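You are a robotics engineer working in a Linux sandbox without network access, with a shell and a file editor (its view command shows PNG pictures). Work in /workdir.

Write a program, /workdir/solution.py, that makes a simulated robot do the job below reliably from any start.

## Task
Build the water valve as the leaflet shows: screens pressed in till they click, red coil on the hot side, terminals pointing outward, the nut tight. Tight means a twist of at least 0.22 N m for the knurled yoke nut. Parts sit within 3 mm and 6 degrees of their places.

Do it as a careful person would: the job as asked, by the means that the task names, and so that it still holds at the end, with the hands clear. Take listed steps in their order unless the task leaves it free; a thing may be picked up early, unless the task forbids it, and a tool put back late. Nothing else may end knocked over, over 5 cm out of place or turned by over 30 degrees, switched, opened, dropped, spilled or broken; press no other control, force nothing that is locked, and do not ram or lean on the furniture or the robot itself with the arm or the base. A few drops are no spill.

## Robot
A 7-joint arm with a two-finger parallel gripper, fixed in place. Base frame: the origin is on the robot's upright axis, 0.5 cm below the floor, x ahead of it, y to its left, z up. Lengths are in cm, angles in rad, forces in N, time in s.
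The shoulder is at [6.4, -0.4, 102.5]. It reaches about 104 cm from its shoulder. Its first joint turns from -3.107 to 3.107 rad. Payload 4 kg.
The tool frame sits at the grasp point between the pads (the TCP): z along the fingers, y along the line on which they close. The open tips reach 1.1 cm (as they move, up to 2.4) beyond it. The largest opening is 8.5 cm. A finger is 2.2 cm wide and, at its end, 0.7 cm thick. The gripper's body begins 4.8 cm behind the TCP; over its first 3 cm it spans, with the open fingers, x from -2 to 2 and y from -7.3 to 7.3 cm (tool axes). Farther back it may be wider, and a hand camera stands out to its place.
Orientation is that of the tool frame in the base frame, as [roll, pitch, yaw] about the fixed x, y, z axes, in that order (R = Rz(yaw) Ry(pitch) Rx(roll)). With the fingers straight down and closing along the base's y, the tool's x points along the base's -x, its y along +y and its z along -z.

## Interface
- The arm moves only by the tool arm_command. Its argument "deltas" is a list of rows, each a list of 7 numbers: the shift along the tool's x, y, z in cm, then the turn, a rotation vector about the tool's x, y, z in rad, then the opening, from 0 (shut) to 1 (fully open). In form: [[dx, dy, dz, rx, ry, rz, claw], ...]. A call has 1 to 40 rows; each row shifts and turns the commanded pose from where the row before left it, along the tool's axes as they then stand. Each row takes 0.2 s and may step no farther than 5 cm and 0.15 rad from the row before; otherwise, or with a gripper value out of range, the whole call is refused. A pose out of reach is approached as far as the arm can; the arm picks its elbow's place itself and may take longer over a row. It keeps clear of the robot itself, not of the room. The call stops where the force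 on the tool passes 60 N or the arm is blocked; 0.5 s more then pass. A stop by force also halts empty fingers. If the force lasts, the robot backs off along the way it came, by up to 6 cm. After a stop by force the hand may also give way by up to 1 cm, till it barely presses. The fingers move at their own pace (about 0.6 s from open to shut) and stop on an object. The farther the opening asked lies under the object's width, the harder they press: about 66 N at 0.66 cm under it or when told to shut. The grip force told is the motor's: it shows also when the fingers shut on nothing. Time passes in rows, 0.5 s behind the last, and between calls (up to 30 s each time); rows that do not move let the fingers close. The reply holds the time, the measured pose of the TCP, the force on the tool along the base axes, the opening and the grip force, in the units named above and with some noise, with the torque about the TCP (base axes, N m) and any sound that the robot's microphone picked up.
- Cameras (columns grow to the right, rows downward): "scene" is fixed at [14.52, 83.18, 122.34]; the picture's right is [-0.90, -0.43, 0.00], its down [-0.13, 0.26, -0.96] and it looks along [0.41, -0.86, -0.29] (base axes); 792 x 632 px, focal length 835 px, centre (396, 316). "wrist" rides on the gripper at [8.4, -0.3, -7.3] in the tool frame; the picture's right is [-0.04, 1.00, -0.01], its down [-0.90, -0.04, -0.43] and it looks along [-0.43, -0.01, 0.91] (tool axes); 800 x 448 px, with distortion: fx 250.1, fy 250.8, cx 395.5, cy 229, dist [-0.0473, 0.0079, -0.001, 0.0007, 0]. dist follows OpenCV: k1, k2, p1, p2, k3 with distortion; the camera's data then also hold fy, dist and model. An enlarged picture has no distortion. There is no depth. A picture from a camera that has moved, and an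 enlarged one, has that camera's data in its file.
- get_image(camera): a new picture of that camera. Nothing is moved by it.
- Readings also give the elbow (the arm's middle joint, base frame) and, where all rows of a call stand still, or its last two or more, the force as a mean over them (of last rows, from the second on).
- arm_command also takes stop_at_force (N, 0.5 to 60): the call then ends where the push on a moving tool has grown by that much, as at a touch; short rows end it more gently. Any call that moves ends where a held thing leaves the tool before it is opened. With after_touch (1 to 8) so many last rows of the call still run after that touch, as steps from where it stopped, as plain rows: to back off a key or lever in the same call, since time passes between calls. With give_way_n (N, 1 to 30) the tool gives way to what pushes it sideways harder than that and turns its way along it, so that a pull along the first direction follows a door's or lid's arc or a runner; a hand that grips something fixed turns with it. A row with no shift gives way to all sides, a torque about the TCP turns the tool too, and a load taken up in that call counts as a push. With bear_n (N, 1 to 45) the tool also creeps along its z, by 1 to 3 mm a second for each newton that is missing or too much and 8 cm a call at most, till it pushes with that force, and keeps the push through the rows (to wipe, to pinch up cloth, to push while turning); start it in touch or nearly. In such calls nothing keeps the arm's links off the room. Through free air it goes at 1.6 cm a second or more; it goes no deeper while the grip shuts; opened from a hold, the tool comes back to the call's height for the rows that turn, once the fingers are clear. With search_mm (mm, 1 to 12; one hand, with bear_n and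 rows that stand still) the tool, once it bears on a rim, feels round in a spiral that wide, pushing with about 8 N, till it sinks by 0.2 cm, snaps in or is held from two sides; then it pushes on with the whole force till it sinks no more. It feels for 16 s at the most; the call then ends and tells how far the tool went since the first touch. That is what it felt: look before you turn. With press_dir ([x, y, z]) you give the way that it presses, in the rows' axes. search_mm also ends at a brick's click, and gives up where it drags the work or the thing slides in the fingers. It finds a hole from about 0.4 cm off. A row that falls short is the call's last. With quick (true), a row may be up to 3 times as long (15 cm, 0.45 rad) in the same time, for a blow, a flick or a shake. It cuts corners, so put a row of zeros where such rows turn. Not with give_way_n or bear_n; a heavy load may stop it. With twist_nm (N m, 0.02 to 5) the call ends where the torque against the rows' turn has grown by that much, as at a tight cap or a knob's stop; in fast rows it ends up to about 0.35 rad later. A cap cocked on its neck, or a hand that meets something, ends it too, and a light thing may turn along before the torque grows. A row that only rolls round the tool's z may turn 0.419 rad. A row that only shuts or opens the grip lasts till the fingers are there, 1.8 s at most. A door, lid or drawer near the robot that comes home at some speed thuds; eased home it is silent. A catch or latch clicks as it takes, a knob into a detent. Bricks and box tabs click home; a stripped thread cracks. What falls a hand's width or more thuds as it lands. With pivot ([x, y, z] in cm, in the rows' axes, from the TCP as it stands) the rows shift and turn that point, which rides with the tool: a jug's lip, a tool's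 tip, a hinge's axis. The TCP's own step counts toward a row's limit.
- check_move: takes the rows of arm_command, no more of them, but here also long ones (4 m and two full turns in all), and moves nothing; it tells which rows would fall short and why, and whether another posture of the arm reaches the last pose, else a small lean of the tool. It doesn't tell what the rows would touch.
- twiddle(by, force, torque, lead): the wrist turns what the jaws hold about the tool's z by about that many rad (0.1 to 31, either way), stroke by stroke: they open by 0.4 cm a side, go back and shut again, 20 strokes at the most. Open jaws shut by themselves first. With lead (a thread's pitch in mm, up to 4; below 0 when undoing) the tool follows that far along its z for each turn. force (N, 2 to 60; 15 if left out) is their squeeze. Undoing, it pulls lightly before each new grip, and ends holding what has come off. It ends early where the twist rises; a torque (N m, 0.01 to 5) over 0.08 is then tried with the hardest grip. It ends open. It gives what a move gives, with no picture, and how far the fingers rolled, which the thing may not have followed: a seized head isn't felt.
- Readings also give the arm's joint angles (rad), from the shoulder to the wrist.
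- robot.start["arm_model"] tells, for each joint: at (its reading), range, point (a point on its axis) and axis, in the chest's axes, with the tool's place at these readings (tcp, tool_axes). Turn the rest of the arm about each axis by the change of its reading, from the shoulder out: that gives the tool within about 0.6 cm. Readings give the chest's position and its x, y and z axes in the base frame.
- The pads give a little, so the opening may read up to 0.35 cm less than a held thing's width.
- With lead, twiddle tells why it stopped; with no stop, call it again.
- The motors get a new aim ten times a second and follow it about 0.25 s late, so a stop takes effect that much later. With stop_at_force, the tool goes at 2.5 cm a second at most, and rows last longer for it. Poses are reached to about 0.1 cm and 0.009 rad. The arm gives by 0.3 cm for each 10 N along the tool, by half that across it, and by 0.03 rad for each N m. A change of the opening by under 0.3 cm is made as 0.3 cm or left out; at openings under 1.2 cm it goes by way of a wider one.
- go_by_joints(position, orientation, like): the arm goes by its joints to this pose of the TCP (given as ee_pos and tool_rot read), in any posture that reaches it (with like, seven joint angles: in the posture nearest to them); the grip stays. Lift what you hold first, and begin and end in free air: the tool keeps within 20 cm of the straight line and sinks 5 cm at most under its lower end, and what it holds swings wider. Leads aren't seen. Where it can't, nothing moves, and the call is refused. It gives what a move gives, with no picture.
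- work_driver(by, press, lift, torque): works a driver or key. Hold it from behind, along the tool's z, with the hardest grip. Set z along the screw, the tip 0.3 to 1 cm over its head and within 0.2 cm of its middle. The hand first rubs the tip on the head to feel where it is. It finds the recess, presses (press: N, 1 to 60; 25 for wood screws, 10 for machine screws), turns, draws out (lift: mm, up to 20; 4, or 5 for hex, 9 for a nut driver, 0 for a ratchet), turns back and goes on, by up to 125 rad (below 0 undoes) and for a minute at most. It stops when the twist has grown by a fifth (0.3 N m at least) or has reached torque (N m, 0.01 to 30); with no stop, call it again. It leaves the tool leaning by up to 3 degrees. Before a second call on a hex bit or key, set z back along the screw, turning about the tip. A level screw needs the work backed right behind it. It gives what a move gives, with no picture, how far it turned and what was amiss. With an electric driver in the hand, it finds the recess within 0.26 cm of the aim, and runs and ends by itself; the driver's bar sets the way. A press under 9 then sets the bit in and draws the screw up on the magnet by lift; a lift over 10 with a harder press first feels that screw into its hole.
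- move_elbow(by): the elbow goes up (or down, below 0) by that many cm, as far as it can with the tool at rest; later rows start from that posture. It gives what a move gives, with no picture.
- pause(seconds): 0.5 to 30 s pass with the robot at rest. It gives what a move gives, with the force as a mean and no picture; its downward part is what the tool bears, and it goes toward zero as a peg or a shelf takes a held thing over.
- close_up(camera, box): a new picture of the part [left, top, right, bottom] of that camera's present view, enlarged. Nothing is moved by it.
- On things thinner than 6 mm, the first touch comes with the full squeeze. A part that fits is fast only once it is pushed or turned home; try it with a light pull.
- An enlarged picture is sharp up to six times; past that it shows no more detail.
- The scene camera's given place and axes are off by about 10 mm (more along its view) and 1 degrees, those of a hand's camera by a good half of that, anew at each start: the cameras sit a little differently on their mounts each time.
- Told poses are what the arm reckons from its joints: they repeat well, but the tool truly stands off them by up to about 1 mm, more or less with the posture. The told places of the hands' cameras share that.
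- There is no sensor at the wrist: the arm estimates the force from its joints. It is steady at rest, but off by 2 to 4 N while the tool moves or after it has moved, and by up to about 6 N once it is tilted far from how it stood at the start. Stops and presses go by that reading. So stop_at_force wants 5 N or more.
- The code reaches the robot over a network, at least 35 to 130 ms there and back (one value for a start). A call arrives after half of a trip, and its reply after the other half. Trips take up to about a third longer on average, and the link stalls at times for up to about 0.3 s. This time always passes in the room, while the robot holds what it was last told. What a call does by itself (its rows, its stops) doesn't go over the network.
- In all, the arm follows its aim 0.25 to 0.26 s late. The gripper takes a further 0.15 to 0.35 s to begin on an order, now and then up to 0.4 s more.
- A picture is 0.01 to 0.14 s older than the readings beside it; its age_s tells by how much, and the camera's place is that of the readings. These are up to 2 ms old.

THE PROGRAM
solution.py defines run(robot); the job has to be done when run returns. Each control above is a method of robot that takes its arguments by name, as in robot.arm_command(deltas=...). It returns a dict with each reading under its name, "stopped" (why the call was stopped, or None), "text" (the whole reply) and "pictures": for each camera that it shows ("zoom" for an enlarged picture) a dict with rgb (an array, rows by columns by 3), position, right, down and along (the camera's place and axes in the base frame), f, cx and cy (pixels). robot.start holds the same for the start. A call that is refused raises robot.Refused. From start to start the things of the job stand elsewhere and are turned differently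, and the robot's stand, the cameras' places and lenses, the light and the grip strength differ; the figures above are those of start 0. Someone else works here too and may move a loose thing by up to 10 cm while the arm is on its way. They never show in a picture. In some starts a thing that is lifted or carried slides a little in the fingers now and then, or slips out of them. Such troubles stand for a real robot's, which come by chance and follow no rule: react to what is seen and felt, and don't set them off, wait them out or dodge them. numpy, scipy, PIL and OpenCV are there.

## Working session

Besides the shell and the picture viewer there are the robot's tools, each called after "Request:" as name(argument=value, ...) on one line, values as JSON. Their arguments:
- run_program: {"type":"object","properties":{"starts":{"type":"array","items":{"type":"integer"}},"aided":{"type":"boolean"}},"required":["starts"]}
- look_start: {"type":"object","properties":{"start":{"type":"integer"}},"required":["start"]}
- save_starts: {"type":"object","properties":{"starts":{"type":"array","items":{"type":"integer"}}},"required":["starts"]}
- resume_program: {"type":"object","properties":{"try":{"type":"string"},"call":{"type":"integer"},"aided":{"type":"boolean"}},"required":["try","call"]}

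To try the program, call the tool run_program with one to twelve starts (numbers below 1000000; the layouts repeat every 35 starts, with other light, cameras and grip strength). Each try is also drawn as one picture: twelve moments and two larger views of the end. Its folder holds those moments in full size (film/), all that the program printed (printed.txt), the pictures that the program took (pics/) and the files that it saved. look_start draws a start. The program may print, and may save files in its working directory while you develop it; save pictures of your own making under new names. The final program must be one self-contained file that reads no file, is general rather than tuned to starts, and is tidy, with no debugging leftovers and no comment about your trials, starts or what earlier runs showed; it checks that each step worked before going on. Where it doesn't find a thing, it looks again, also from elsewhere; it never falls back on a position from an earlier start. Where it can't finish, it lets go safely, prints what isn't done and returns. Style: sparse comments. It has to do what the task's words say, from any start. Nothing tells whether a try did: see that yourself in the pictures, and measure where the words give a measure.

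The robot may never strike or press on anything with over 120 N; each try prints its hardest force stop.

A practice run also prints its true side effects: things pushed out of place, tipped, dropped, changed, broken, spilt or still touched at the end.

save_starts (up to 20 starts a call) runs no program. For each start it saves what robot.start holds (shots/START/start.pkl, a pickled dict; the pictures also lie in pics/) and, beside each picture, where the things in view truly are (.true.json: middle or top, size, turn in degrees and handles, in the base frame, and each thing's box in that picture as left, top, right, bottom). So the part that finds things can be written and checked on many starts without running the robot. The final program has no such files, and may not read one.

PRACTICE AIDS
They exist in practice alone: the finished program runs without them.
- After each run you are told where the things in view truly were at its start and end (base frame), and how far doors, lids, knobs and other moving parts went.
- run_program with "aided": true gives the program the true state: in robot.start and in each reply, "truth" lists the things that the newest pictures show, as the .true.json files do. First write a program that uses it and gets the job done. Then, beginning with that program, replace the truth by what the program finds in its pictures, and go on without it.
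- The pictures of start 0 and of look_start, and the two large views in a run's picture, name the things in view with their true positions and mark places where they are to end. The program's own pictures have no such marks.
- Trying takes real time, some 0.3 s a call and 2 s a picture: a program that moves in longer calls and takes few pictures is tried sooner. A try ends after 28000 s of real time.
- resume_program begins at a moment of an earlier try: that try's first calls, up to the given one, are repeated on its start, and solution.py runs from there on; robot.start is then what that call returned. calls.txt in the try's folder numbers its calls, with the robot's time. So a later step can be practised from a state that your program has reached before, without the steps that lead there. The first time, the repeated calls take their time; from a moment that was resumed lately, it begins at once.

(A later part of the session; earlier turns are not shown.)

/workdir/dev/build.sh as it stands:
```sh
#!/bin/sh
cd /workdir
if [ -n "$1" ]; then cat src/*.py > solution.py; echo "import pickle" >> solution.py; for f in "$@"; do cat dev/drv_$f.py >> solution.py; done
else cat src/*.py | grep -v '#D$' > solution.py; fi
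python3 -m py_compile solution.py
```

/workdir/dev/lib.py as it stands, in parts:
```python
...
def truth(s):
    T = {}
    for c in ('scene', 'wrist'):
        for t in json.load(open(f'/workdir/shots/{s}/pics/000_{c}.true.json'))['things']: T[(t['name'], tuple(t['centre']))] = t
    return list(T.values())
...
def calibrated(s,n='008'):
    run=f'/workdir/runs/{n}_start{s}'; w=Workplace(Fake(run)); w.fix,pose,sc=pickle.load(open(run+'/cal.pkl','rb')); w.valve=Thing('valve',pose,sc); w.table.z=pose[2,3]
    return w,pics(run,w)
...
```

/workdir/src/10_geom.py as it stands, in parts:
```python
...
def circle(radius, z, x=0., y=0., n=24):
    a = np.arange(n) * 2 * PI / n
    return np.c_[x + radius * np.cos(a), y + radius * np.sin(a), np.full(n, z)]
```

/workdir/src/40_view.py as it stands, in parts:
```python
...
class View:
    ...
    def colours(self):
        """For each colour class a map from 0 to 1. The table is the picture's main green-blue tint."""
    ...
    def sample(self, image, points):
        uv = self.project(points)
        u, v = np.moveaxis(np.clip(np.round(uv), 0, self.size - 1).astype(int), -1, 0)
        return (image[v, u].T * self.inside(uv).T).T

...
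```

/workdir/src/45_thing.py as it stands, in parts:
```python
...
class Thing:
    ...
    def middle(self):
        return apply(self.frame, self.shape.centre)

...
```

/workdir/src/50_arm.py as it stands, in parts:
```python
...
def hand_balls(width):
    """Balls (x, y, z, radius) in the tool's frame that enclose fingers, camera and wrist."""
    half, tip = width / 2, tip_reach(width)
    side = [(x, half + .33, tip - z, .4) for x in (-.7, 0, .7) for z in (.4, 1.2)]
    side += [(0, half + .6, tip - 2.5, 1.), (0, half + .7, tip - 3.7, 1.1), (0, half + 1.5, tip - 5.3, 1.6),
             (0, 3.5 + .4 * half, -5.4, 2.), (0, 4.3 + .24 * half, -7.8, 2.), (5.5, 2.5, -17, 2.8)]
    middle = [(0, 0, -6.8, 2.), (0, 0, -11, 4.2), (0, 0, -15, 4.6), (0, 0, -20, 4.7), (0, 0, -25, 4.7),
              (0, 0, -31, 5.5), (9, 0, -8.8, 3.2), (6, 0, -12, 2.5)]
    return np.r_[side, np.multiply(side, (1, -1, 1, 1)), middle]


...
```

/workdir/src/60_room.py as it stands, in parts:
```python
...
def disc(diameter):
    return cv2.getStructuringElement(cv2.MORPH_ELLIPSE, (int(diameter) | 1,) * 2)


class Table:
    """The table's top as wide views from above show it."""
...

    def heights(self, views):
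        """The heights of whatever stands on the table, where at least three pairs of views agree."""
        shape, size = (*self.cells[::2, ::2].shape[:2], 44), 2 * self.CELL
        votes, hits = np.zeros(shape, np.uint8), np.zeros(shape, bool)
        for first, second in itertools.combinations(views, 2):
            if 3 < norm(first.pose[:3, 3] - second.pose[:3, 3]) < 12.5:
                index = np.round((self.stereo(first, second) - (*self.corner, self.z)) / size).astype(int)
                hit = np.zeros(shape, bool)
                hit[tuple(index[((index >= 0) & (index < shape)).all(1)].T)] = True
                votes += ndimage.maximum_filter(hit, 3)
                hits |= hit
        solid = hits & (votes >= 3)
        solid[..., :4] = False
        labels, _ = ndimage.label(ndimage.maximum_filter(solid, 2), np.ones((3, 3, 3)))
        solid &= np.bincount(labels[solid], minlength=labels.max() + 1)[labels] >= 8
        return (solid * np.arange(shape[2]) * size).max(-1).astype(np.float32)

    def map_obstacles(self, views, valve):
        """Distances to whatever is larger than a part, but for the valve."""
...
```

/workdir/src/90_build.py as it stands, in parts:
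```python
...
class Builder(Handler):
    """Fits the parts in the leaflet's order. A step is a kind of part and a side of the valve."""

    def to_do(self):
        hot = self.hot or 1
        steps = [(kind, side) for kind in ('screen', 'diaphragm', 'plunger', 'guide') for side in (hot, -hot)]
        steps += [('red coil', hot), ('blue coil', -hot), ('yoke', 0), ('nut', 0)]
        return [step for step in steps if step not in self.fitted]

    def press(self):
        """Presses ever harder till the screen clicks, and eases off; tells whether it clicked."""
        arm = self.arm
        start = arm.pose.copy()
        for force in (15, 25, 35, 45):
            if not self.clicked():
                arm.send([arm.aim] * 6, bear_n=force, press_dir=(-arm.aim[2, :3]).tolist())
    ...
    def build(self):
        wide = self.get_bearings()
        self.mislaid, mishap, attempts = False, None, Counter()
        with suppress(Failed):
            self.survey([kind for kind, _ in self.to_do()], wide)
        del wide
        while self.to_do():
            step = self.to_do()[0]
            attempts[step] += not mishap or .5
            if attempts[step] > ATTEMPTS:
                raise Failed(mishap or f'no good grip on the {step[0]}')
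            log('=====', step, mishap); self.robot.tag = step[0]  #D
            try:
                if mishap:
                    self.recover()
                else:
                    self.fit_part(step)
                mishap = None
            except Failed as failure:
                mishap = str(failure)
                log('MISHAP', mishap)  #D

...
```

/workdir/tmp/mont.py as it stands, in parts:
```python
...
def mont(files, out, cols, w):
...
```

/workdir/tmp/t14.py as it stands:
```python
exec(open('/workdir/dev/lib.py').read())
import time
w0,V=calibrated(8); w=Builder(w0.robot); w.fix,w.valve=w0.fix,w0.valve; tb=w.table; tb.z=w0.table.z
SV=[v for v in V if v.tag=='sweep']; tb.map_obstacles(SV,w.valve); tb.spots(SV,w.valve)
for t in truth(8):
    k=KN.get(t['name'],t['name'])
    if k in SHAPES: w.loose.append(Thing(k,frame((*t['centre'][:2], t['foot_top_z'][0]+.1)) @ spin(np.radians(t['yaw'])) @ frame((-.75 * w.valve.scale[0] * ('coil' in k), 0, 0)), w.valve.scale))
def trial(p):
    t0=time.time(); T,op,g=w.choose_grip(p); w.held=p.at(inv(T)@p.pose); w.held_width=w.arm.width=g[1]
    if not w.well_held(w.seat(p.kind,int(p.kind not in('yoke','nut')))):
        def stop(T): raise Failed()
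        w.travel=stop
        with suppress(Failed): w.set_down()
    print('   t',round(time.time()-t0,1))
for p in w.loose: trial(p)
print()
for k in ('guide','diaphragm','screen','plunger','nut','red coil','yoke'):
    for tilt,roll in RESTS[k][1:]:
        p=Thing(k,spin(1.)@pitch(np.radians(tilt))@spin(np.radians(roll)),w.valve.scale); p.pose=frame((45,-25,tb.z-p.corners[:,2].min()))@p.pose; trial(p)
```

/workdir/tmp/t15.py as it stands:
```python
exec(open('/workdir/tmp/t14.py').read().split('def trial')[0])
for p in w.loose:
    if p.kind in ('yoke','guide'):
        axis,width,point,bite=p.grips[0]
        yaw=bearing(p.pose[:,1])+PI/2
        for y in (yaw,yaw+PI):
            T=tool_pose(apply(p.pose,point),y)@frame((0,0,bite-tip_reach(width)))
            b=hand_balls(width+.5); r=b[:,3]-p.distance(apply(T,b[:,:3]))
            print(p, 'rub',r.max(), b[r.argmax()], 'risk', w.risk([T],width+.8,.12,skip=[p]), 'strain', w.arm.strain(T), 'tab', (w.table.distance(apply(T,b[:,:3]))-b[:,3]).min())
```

```bash
cd /workdir && cat >> tmp/t15.py <<'E'
H=tb.H; im=cv2.applyColorMap(np.uint8(np.clip(H*8,0,255)),cv2.COLORMAP_JET)
for p in w.loose:
    i=((p.middle[:2]-tb.corner)/.8).astype(int); cv2.circle(im,(i[1],i[0]),2,(255,255,255),-1)
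im=cv2.resize(im[::-1,::-1],None,fx=3,fy=3,interpolation=0)
cv2.imwrite('tmp/H.png',im)
E
python3 tmp/t15.py >/dev/null; cat tmp/mont.py; python3 tmp/mont.py tmp/m.jpg 2 780 tmp/H.png shots/8/pics/000_scene.png shots/8/pics/000_wrist.png; python3 - <<'E'
exec(open('/workdir/dev/lib.py').read())
for t in truth(8): print(t['name'],t['centre'],t['size'])
E
```

```text
import sys, cv2, numpy as np
def mont(files, out, cols, w):
    ims=[]
    for f in files:
        im=cv2.imread(f) if isinstance(f,str) else f
        h=int(im.shape[0]*w/im.shape[1])
        ims.append(cv2.resize(im,(w,h),interpolation=cv2.INTER_AREA if w<im.shape[1] else cv2.INTER_CUBIC))
    H=max(i.shape[0] for i in ims)
    rows=(len(ims)+cols-1)//cols
    M=np.zeros((rows*H,cols*w,3),np.uint8)
    for k,i in enumerate(ims):
        M[(k//cols)*H:(k//cols)*H+i.shape[0],(k%cols)*w:(k%cols+1)*w]=i
    cv2.imwrite(out,M)
if __name__=='__main__':
    mont(sys.argv[4:],sys.argv[1],int(sys.argv[2]),int(sys.argv[3]))
diaphragm [46.2, 39.1, 74.6] [2.3, 2.3, 1.7]
plunger [64.5, 21.6, 75.6] [0.7, 0.7, 2.8]
plunger guide [43.1, 10.1, 76.5] [2.3, 2.3, 5.4]
red coil [54.3, -4.6, 75.5] [4.8, 3.0, 2.6]
diaphragm [92.1, 18.3, 74.6] [2.3, 2.3, 1.7]
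plunger [68.0, 18.5, 75.6] [0.7, 0.7, 2.8]
plunger guide [52.3, 25.3, 76.5] [2.3, 2.3, 5.4]
blue coil [56.9, 22.7, 75.1] [4.8, 3.0, 2.6]
coil yoke [58.9, -29.7, 74.4] [9.3, 2.8, 1.1]
inlet screen [46.7, -0.5, 74.8] [2.1, 2.1, 2.0]
inlet screen [57.1, 16.5, 74.8] [2.1, 2.1, 2.0]
knurled yoke nut [51.8, -13.7, 75.0] [3.0, 3.0, 2.5]
```

View /workdir/tmp/m.jpg

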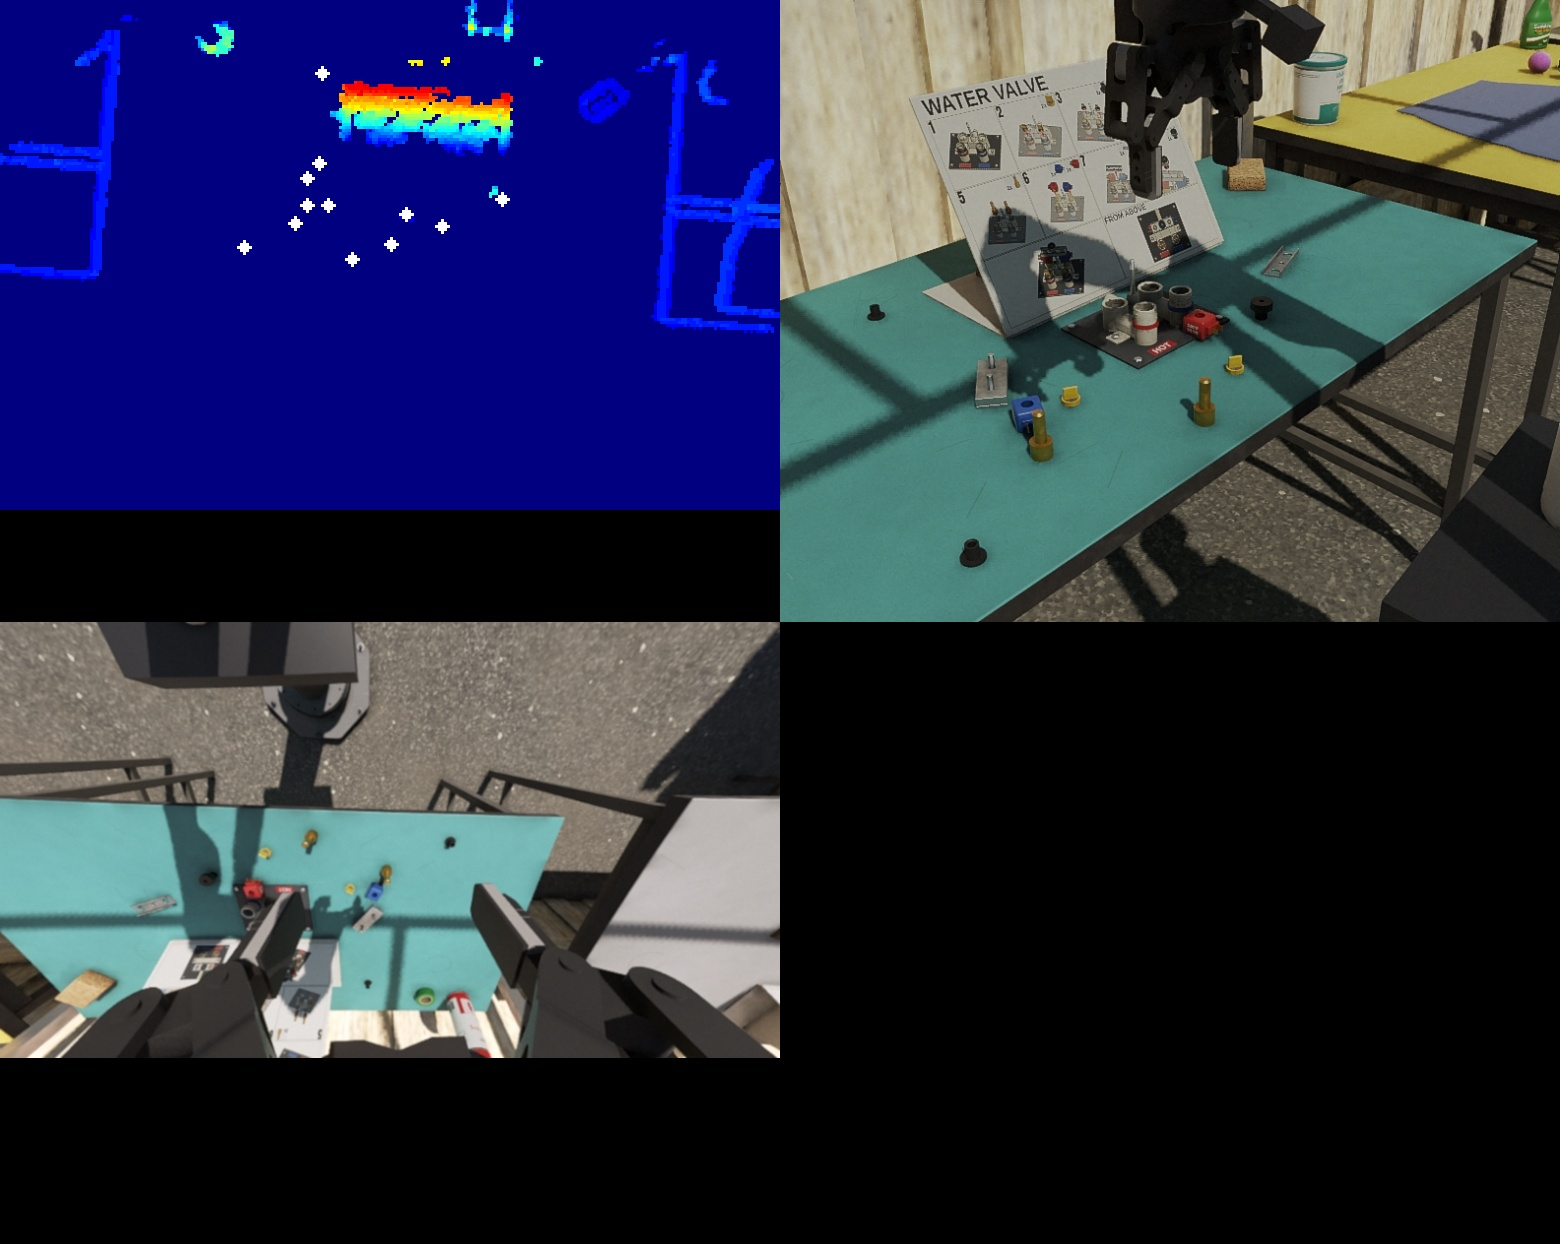

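```bash
cd /workdir && python3 - <<'E'
import re
p='src/60_room.py'; s=open(p).read()
s=s.replace("""        solid[..., :4] = False
        labels, _""","""        solid[..., :4] = False
        solid[solid] = self.seen_through(views, np.argwhere(solid) * size + (*self.corner, self.z)) < .45
        labels, _""")
s=s.replace('''    def heights(self, views):''','''    def seen_through(self, views, points):
        """For each point, the share of the views that show plain table in its direction."""
        plain = sum(view.sample(cv2.erode(view.colours['table'] * (np.abs(view.grain) < .8), disc(5)) * view.open, points)
                    for view in views)
        return plain / (sum(view.sample(view.open, points) for view in views) + 1)

    def heights(self, views):''')
open(p,'w').write(s)
E
cat > tmp/t16.py <<'E'
exec(open('/workdir/dev/lib.py').read())
ims=[]
for s in (2,8,12,20,27):
    w,V=calibrated(s); tb=w.table; SV=[v for v in V if v.tag=='sweep']
    o=Table.seen_through
    for on in (0,1):
        tb.seen_through=(lambda v,p:o(tb,v,p)*on)
        tb.map_obstacles(SV,w.valve)
        im=cv2.applyColorMap(np.uint8(np.clip(tb.H*8,0,255)),cv2.COLORMAP_JET)
        for t in truth(s):
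            i=((np.array(t['centre'][:2])-tb.corner)/.8).astype(int); cv2.circle(im,(i[1],i[0]),1,(255,255,255),-1)
        ims.append(cv2.resize(im[::-1,::-1][:110],None,fx=3,fy=3,interpolation=0))
mont(ims,'tmp/m.jpg',2,780)
E
python3 tmp/t16.py
```

```text
(no output)
```

View /workdir/tmp/m.jpg

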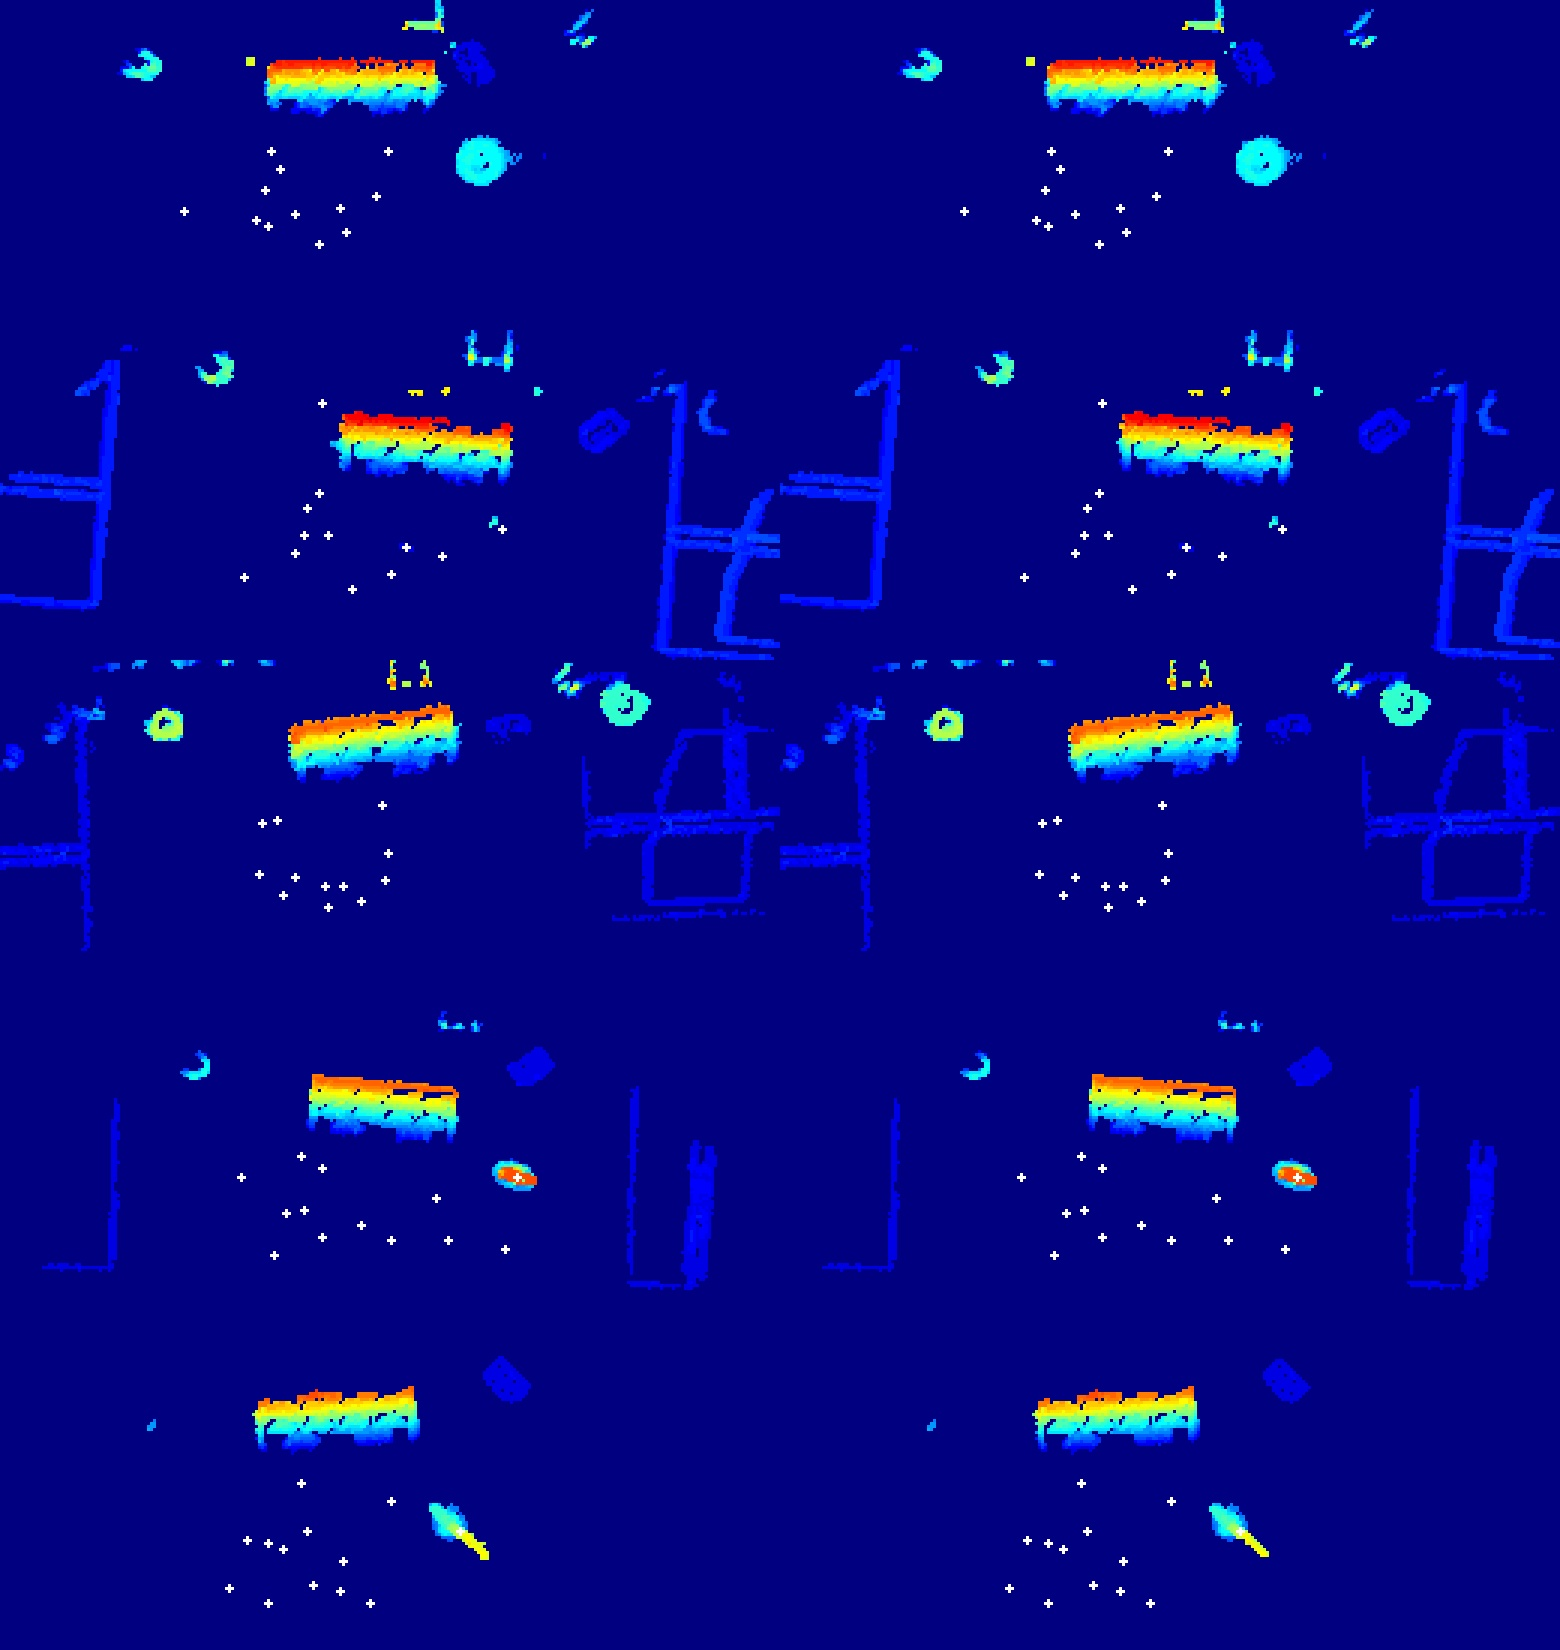

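```bash
cd /workdir && cat > tmp/t17.py <<'E'
exec(open('/workdir/dev/lib.py').read())
for s,places in ((8,[(60.5,-28),(95,-5)]),(27,[None]),(20,[None]),(2,[None])):
    w,V=calibrated(s); tb=w.table; SV=[v for v in V if v.tag=='sweep']
    keep={}
    def grab(v,p): keep['p']=p; return np.zeros(len(p))
    tb.seen_through=grab; tb.heights(SV); P=keep['p']
    if places==[None]: places=[t['centre'][:2] for t in truth(s) if t['size'][2]>8]
    for pl in places:
        Q=P[(norm(P[:,:2]-pl,axis=1)<10)&(P[:,2]>tb.z+7)]
        print(s,pl,len(Q))
        for g,d in ((.8,5),(.8,3),(1.1,5),(1.1,3),(1.1,1)):
            plain=sum(v.sample(cv2.erode(v.colours['table']*(np.abs(v.grain)<g),disc(d))*v.open,Q) for v in SV)/(sum(v.sample(v.open,Q) for v in SV)+1)
            print('  ',g,d,np.percentile(plain,[0,10,50,90,100]))
E
python3 tmp/t17.py
```

```text
8 (60.5, -28) 15
   0.8 5 [0.2   0.235 0.294 0.407 0.474]
   0.8 3 [0.263 0.296 0.368 0.526 0.526]
   1.1 5 [0.7   0.737 0.778 0.824 0.842]
   1.1 3 [0.737 0.779 0.802 0.842 0.864]
   1.1 1 [0.737 0.789 0.827 0.874 0.882]
8 (95, -5) 152
   0.8 5 [0. 0. 0. 0. 0.]
   0.8 3 [0. 0. 0. 0. 0.]
   1.1 5 [0. 0. 0. 0. 0.]
   1.1 3 [0. 0. 0. 0. 0.]
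   1.1 1 [0. 0. 0. 0. 0.]
27 [55.3, -18.9] 714
   0.8 5 [0.    0.    0.    0.396 0.725]
   0.8 3 [0.    0.    0.    0.485 0.806]
   1.1 5 [0.    0.    0.034 0.517 0.826]
   1.1 3 [0.    0.    0.115 0.596 0.9  ]
   1.1 1 [0.    0.    0.222 0.662 0.919]
20 [61.9, -34.0] 580
   0.8 5 [0.    0.    0.    0.251 0.571]
   0.8 3 [0.    0.    0.    0.316 0.6  ]
   1.1 5 [0.    0.    0.    0.35  0.732]
   1.1 3 [0.    0.    0.015 0.417 0.794]
   1.1 1 [0.    0.    0.056 0.471 0.809]
```

```bash
cd /workdir && python3 - <<'E'
p='src/60_room.py'; s=open(p).read()
s=s.replace("""        solid[solid] = self.seen_through(views, np.argwhere(solid) * size + (*self.corner, self.z)) < .45
""","")
s=s.replace("""        plain = sum(view.sample(cv2.erode(view.colours['table'] * (np.abs(view.grain) < .8), disc(5)) * view.open, points)
                    for view in views)
""","""        plain = sum(view.sample(cv2.erode(view.colours['table'], disc(5)) * view.open, points) for view in views)
""")
s=s.replace("""        solid &= np.bincount(labels[solid], minlength=labels.max() + 1)[labels] >= 8
""","""        labels, through = labels[solid], self.seen_through(views, np.argwhere(solid) * size + (*self.corner, self.z))
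        counts = np.bincount(labels)
        solid[solid] = ((counts >= 8) & (np.bincount(labels, through) < .6 * counts))[labels]
""")
open(p,'w').write(s)
p='src/50_arm.py'; s=open(p).read()
s=s.replace("side += [(0, half + .6, tip - 2.5, 1.), (0, half + .7, tip - 3.7, 1.1)","side += [(0, half + .7, tip - 2.5, .95), (0, half + .8, tip - 3.7, 1.05)")
open(p,'w').write(s)
p='src/90_build.py'; s=open(p).read()
s=s.replace('''    """Fits the parts in the leaflet's order. A step is a kind of part and a side of the valve."""

''','''    """Fits the parts in the leaflet's order. A step is a kind of part and a side of the valve."""

    def __init__(self, robot):
        super().__init__(robot)
        self.mislaid = False

''')
s=s.replace("self.mislaid, mishap, attempts = False, None, Counter()","mishap, attempts = None, Counter()")
open(p,'w').write(s)
E
grep -n "seen_through" -A4 src/60_room.py | head -30; python3 tmp/t14.py 2>&1 | head -60 | cut -c1-170; dev/build.sh log main
```

```text
104:    def seen_through(self, views, points):
105-        """For each point, the share of the views that show plain table in its direction."""
106-        plain = sum(view.sample(cv2.erode(view.colours['table'], disc(5)) * view.open, points) for view in views)
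107-        return plain / (sum(view.sample(view.open, points) for view in views) + 1)
108-
--
123:        labels, through = labels[solid], self.seen_through(views, np.argwhere(solid) * size + (*self.corner, self.z))
124-        counts = np.bincount(labels)
125-        solid[solid] = ((counts >= 8) & (np.bincount(labels, through) < .6 * counts))[labels]
126-        return (solid * np.arange(shape[2]) * size).max(-1).astype(np.float32)
127-
grip diaphragm0:0.00@[46.2 39.1 74.7] cost 0.0 0.0 w 1.2694616050764667 z [ 0.  0. -1.] x [0.717 0.697 0.   ]
well held? -0.15 -0.15
   t 0.3
grip plunger0:0.00@[64.5 21.6 75.7] cost 0.0 0.0 w 0.6982038827920567 z [ 0.  0. -1.] x [0.938 0.347 0.   ]
well held? -0.15 -0.15
   t 0.3
grip guide0:0.00@[43.1 10.1 76.5] cost 0.0 0.0 w 1.2694616050764667 z [ 0.  0. -1.] x [0.965 0.263 0.   ]
well held? -0.15 -0.15
   t 0.4
grip red coil0:0.00@[55.1 -4.6 75.6] cost 10.05 5.08 w 4.7604810190367495 z [ 0.135 -0.427 -0.894] x [-0.031  0.9   -0.435]
well held? 127.71 0.15
SET DOWN red coil0:0.00@[ 44.  -22.   75.1] -2.76 [-0.361 -0.266 -0.894] [ 0.841  0.322 -0.435]
   t 3.3
grip diaphragm0:0.00@[92.1 18.3 74.7] cost 4.71 3.76 w 1.2694616050764667 z [ 0.728 -0.472 -0.498] x [ 0.417 -0.271  0.867]
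well held? 15.61 -0.15
SET DOWN diaphragm0:0.00@[ 44.  -30.   74.7] -3.18 [ 0.332  0.801 -0.498] [0.19  0.46  0.867]
   t 0.9
grip plunger0:0.00@[68.  18.5 75.7] cost 0.0 0.0 w 0.6982038827920567 z [ 0.  0. -1.] x [0.958 0.286 0.   ]
well held? -0.15 -0.15
   t 0.3
grip guide0:0.00@[52.3 25.3 76.5] cost 0.0 0.0 w 1.2694616050764667 z [ 0.  0. -1.] x [0.877 0.48  0.   ]
well held? -0.15 -0.15
   t 0.5
grip blue coil0:0.00@[57.6 22.3 75.2] cost 0.05 0.05 w 2.962077078511755 z [ 0.  0. -1.] x [ 0.857 -0.515  0.   ]
well held? 0.15 0.15
   t 0.0
grip yoke0:0.00@[ 58.9 -29.7  74.4] cost 0.04 0.04 w 2.7505001443323445 z [ 0.  0. -1.] x [ 0.259 -0.966  0.   ]
well held? -0.15 -0.15
   t 0.0
grip screen0:0.00@[46.7 -0.5 74.9] cost 0.05 0.05 w 0.31736540126911666 z [ 0.  0. -1.] x [0.559 0.829 0.   ]
well held? -0.15 -0.15
   t 0.2
grip screen0:0.00@[57.1 16.5 74.9] cost 0.03 0.03 w 0.31736540126911666 z [ 0.  0. -1.] x [0.545 0.839 0.   ]
well held? -0.15 -0.15
   t 0.2
grip nut0:0.00@[ 51.8 -13.7  75.1] cost 0.0 0.0 w 2.962077078511755 z [ 0.  0. -1.] x [ 0.958 -0.286  0.   ]
well held? -0.15 -0.15
   t 0.3

grip guide97:0.00@[ 46.4 -22.8  75. ] cost 4.59 4.59 w 1.2694616050764667 z [-0.566 -0.66  -0.494] x [-0.269 -0.419  0.867]
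well held? 3.14 -0.15
SET DOWN guide0:0.00@[ 44.  -22.   76.5] -3.09 [-0.517 -0.318 -0.795] [ 0.751  0.276 -0.6  ]
   t 0.2
grip diaphragm109:0.00@[ 45.4 -24.3  74.8] cost 6.03 6.03 w 1.2694616050764667 z [-0.235 -0.366 -0.9  ] x [ 0.487  0.758 -0.435]
well held? 20.19 -0.15
SET DOWN diaphragm11:0.00@[ 44. -30.  75.] -1.58 [ 0.363  0.877 -0.313] [0.12  0.289 0.95 ]
   t 0.2
grip diaphragm180:0.00@[ 45.  -25.   74.7] cost 16.04 16.04 w 2.3696616628094045 z [-0.712 -0.496 -0.498] x [-0.408 -0.284  0.867]
well held? 480.52 -0.15
SET DOWN diaphragm80:0.00@[ 44.  -22.   75.2] 8.1 [-0.589 -0.244 -0.77 ] [ 0.712  0.295 -0.638]
   t 0.7
grip screen121:0.00@[ 45.5 -24.3  74.6] cost 8.57 8.57 w 2.115769341794111 z [-0.566 -0.66  -0.494] x [-0.269 -0.419  0.867]
well held? 263.37 -0.15
SET DOWN screen34:0.00@[ 44.  -22.   75.3] 2.42 [-0.403 -0.199 -0.893] [ 0.829  0.336 -0.448]
   t 0.1
grip screen100:0.00@[ 45.5 -24.2  74.9] cost 5.59 5.58 w 0.31736540126911666 z [-0.235 -0.366 -0.9  ] x [ 0.487  0.758 -0.435]
well held? 11.59 -0.15
SET DOWN screen0:0.00@[ 44.  -30.   74.8] -3.18 [ 0.368  0.889 -0.272] [0.104 0.251 0.962]
   t 0.2
grip screen90:0.00@[ 45.5 -24.1  75. ] cost 4.45 4.45 w 2.115769341794111 z [-0.423 -0.659 -0.622] x [-0.336 -0.523  0.783]
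```

```bash
cd /workdir && dev/build.sh log main
```

```text
(no output)
```

Request:
run_program(starts=[0,8,30])

```text
start 0: the program ran to its end; ended at 1363 s after 537 calls; force stops 0; side effects: none; picture: runs/012_start0/film.png
truly, at the start (base frame, cm): diaphragm middle [54.8, 17.2, 83.9], turned -107.0 degrees; plunger middle [65.3, 16.4, 84.8], turned -107.0 degrees; plunger guide middle [47.4, 0.9, 85.8], turned 127.0 degrees; red coil middle [45.2, 21.0, 84.3], turned 14.0 degrees; diaphragm middle [73.8, 27.0, 83.9], turned 17.0 degrees; plunger middle [67.4, 12.3, 84.8], turned -13.0 degrees; plunger guide middle [52.9, 38.5, 85.8], turned -124.0 degrees; blue coil middle [45.6, 34.3, 84.3], turned -75.0 degrees; coil yoke middle [57.7, -17.6, 83.6], turned 168.0 degrees; inlet screen middle [57.3, -27.1, 84.1], turned -111.0 degrees; inlet screen middle [48.2, -25.2, 84.1], turned 40.0 degrees; knurled yoke nut middle [48.1, 13.3, 84.3], turned -58.0 degrees
truly, at the end (base frame, cm): diaphragm middle [63.7, 3.0, 86.8], turned 82.0 degrees; plunger middle [65.3, 16.4, 84.8], turned -107.0 degrees; plunger guide middle [47.4, 0.9, 85.8], turned 127.0 degrees; red coil middle [45.2, 21.0, 84.3], turned 14.0 degrees; diaphragm middle [60.1, 25.7, 83.9], turned 0.0 degrees; plunger middle [67.4, 12.3, 84.8], turned -13.0 degrees; plunger guide middle [52.9, 38.5, 85.8], turned -124.0 degrees; blue coil middle [45.6, 34.3, 84.3], turned -75.0 degrees; coil yoke middle [57.7, -17.6, 83.6], turned 168.0 degrees; inlet screen middle [58.3, 3.5, 88.4], turned -96.0 degrees; inlet screen middle [57.6, -2.7, 88.4], turned -95.0 degrees; knurled yoke nut middle [48.1, 13.3, 84.3], turned -58.0 degrees; plunger rack middle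 [66.3, 14.4, 83.8], turned -63.0 degrees
Stopped: no good grip on the diaphragm. Not done: diaphragm, diaphragm, plunger, plunger, guide, guide, red coil, blue coil, yoke, nut

start 8: the program ran to its end; ended at 752 s after 390 calls; force stops 0; side effects: none; picture: runs/012_start8/film.png
truly, at the start (base frame, cm): diaphragm middle [46.2, 39.1, 74.6], turned 97.0 degrees; plunger middle [64.5, 21.6, 75.6], turned 108.0 degrees; plunger guide middle [43.1, 10.1, 76.5], turned -167.0 degrees; red coil middle [54.3, -4.6, 75.5], turned -178.0 degrees; diaphragm middle [92.1, 18.3, 74.6], turned -91.0 degrees; plunger middle [68.0, 18.5, 75.6], turned -65.0 degrees; plunger guide middle [52.3, 25.3, 76.5], turned 10.0 degrees; blue coil middle [56.9, 22.7, 75.1], turned 149.0 degrees; coil yoke middle [58.9, -29.7, 74.4], turned -75.0 degrees; inlet screen middle [46.7, -0.5, 74.8], turned 56.0 degrees; inlet screen middle [57.1, 16.5, 74.8], turned 57.0 degrees; knurled yoke nut middle [51.8, -13.7, 75.0], turned 179.0 degrees
truly, at the end (base frame, cm): diaphragm middle [46.2, -23.8, 74.6], turned 132.0 degrees; plunger middle [64.5, 21.6, 75.6], turned 108.0 degrees; plunger guide middle [43.1, 10.1, 76.5], turned -167.0 degrees; red coil middle [54.3, -4.6, 75.5], turned -178.0 degrees; diaphragm middle [64.8, 0.5, 78.0], turned -106.0 degrees; plunger middle [68.0, 18.5, 75.6], turned -65.0 degrees; plunger guide middle [52.3, 25.3, 76.5], turned 10.0 degrees; blue coil middle [56.9, 22.7, 75.1], turned 149.0 degrees; coil yoke middle [58.9, -29.7, 74.4], turned -75.0 degrees; inlet screen middle [58.8, -5.3, 79.1], turned -95.0 degrees; inlet screen middle [59.3, 1.0, 79.1], turned 85.0 degrees; knurled yoke nut middle [51.8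, -13.7, 75.0], turned 179.0 degrees
Stopped: no good grip on the diaphragm. Not done: diaphragm, diaphragm, plunger, plunger, guide, guide, red coil, blue coil, yoke, nut

start 30: the program ran to its end; ended at 863 s after 430 calls; force stops 0; side effects: none; picture: runs/012_start30/film.png
truly, at the start (base frame, cm): diaphragm middle [40.8, 44.2, 67.6], turned 37.0 degrees; plunger middle [47.0, 17.9, 68.6], turned -3.0 degrees; plunger guide middle [56.5, 23.1, 69.6], turned 64.0 degrees; red coil middle [59.0, 18.5, 68.1], turned -56.0 degrees; diaphragm middle [41.9, 6.6, 67.6], turned 72.0 degrees; plunger middle [45.3, 14.0, 68.6], turned -177.0 degrees; plunger guide middle [60.8, 29.1, 69.6], turned -158.0 degrees; blue coil middle [51.0, 28.2, 68.1], turned -32.0 degrees; coil yoke middle [64.4, -14.1, 67.3], turned -144.0 degrees; inlet screen middle [49.1, -14.1, 67.8], turned 44.0 degrees; inlet screen middle [68.4, -4.3, 67.8], turned 30.0 degrees; knurled yoke nut middle [48.9, -1.0, 68.1], turned -54.0 degrees; plunger rack middle [46.2, 15.9, 67.5], turned -114.0 degrees
truly, at the end (base frame, cm): plunger guide middle [61.5, 11.3, 72.9], turned 130.0 degrees; red coil middle [61.4, 12.0, 73.3], turned 98.0 degrees; plunger guide middle [62.2, 5.4, 72.9], turned 88.0 degrees; blue coil middle [62.3, 4.7, 73.3], turned -83.0 degrees; coil yoke middle [61.9, 8.4, 75.2], turned -83.0 degrees; inlet screen middle [57.1, 4.9, 72.2], turned -83.0 degrees; inlet screen middle [56.4, 10.7, 72.2], turned -83.0 degrees; knurled yoke nut middle [61.8, 8.4, 76.1], turned -173.0 degrees; plunger rack middle [46.2, 15.9, 67.5], turned -114.0 degrees
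```

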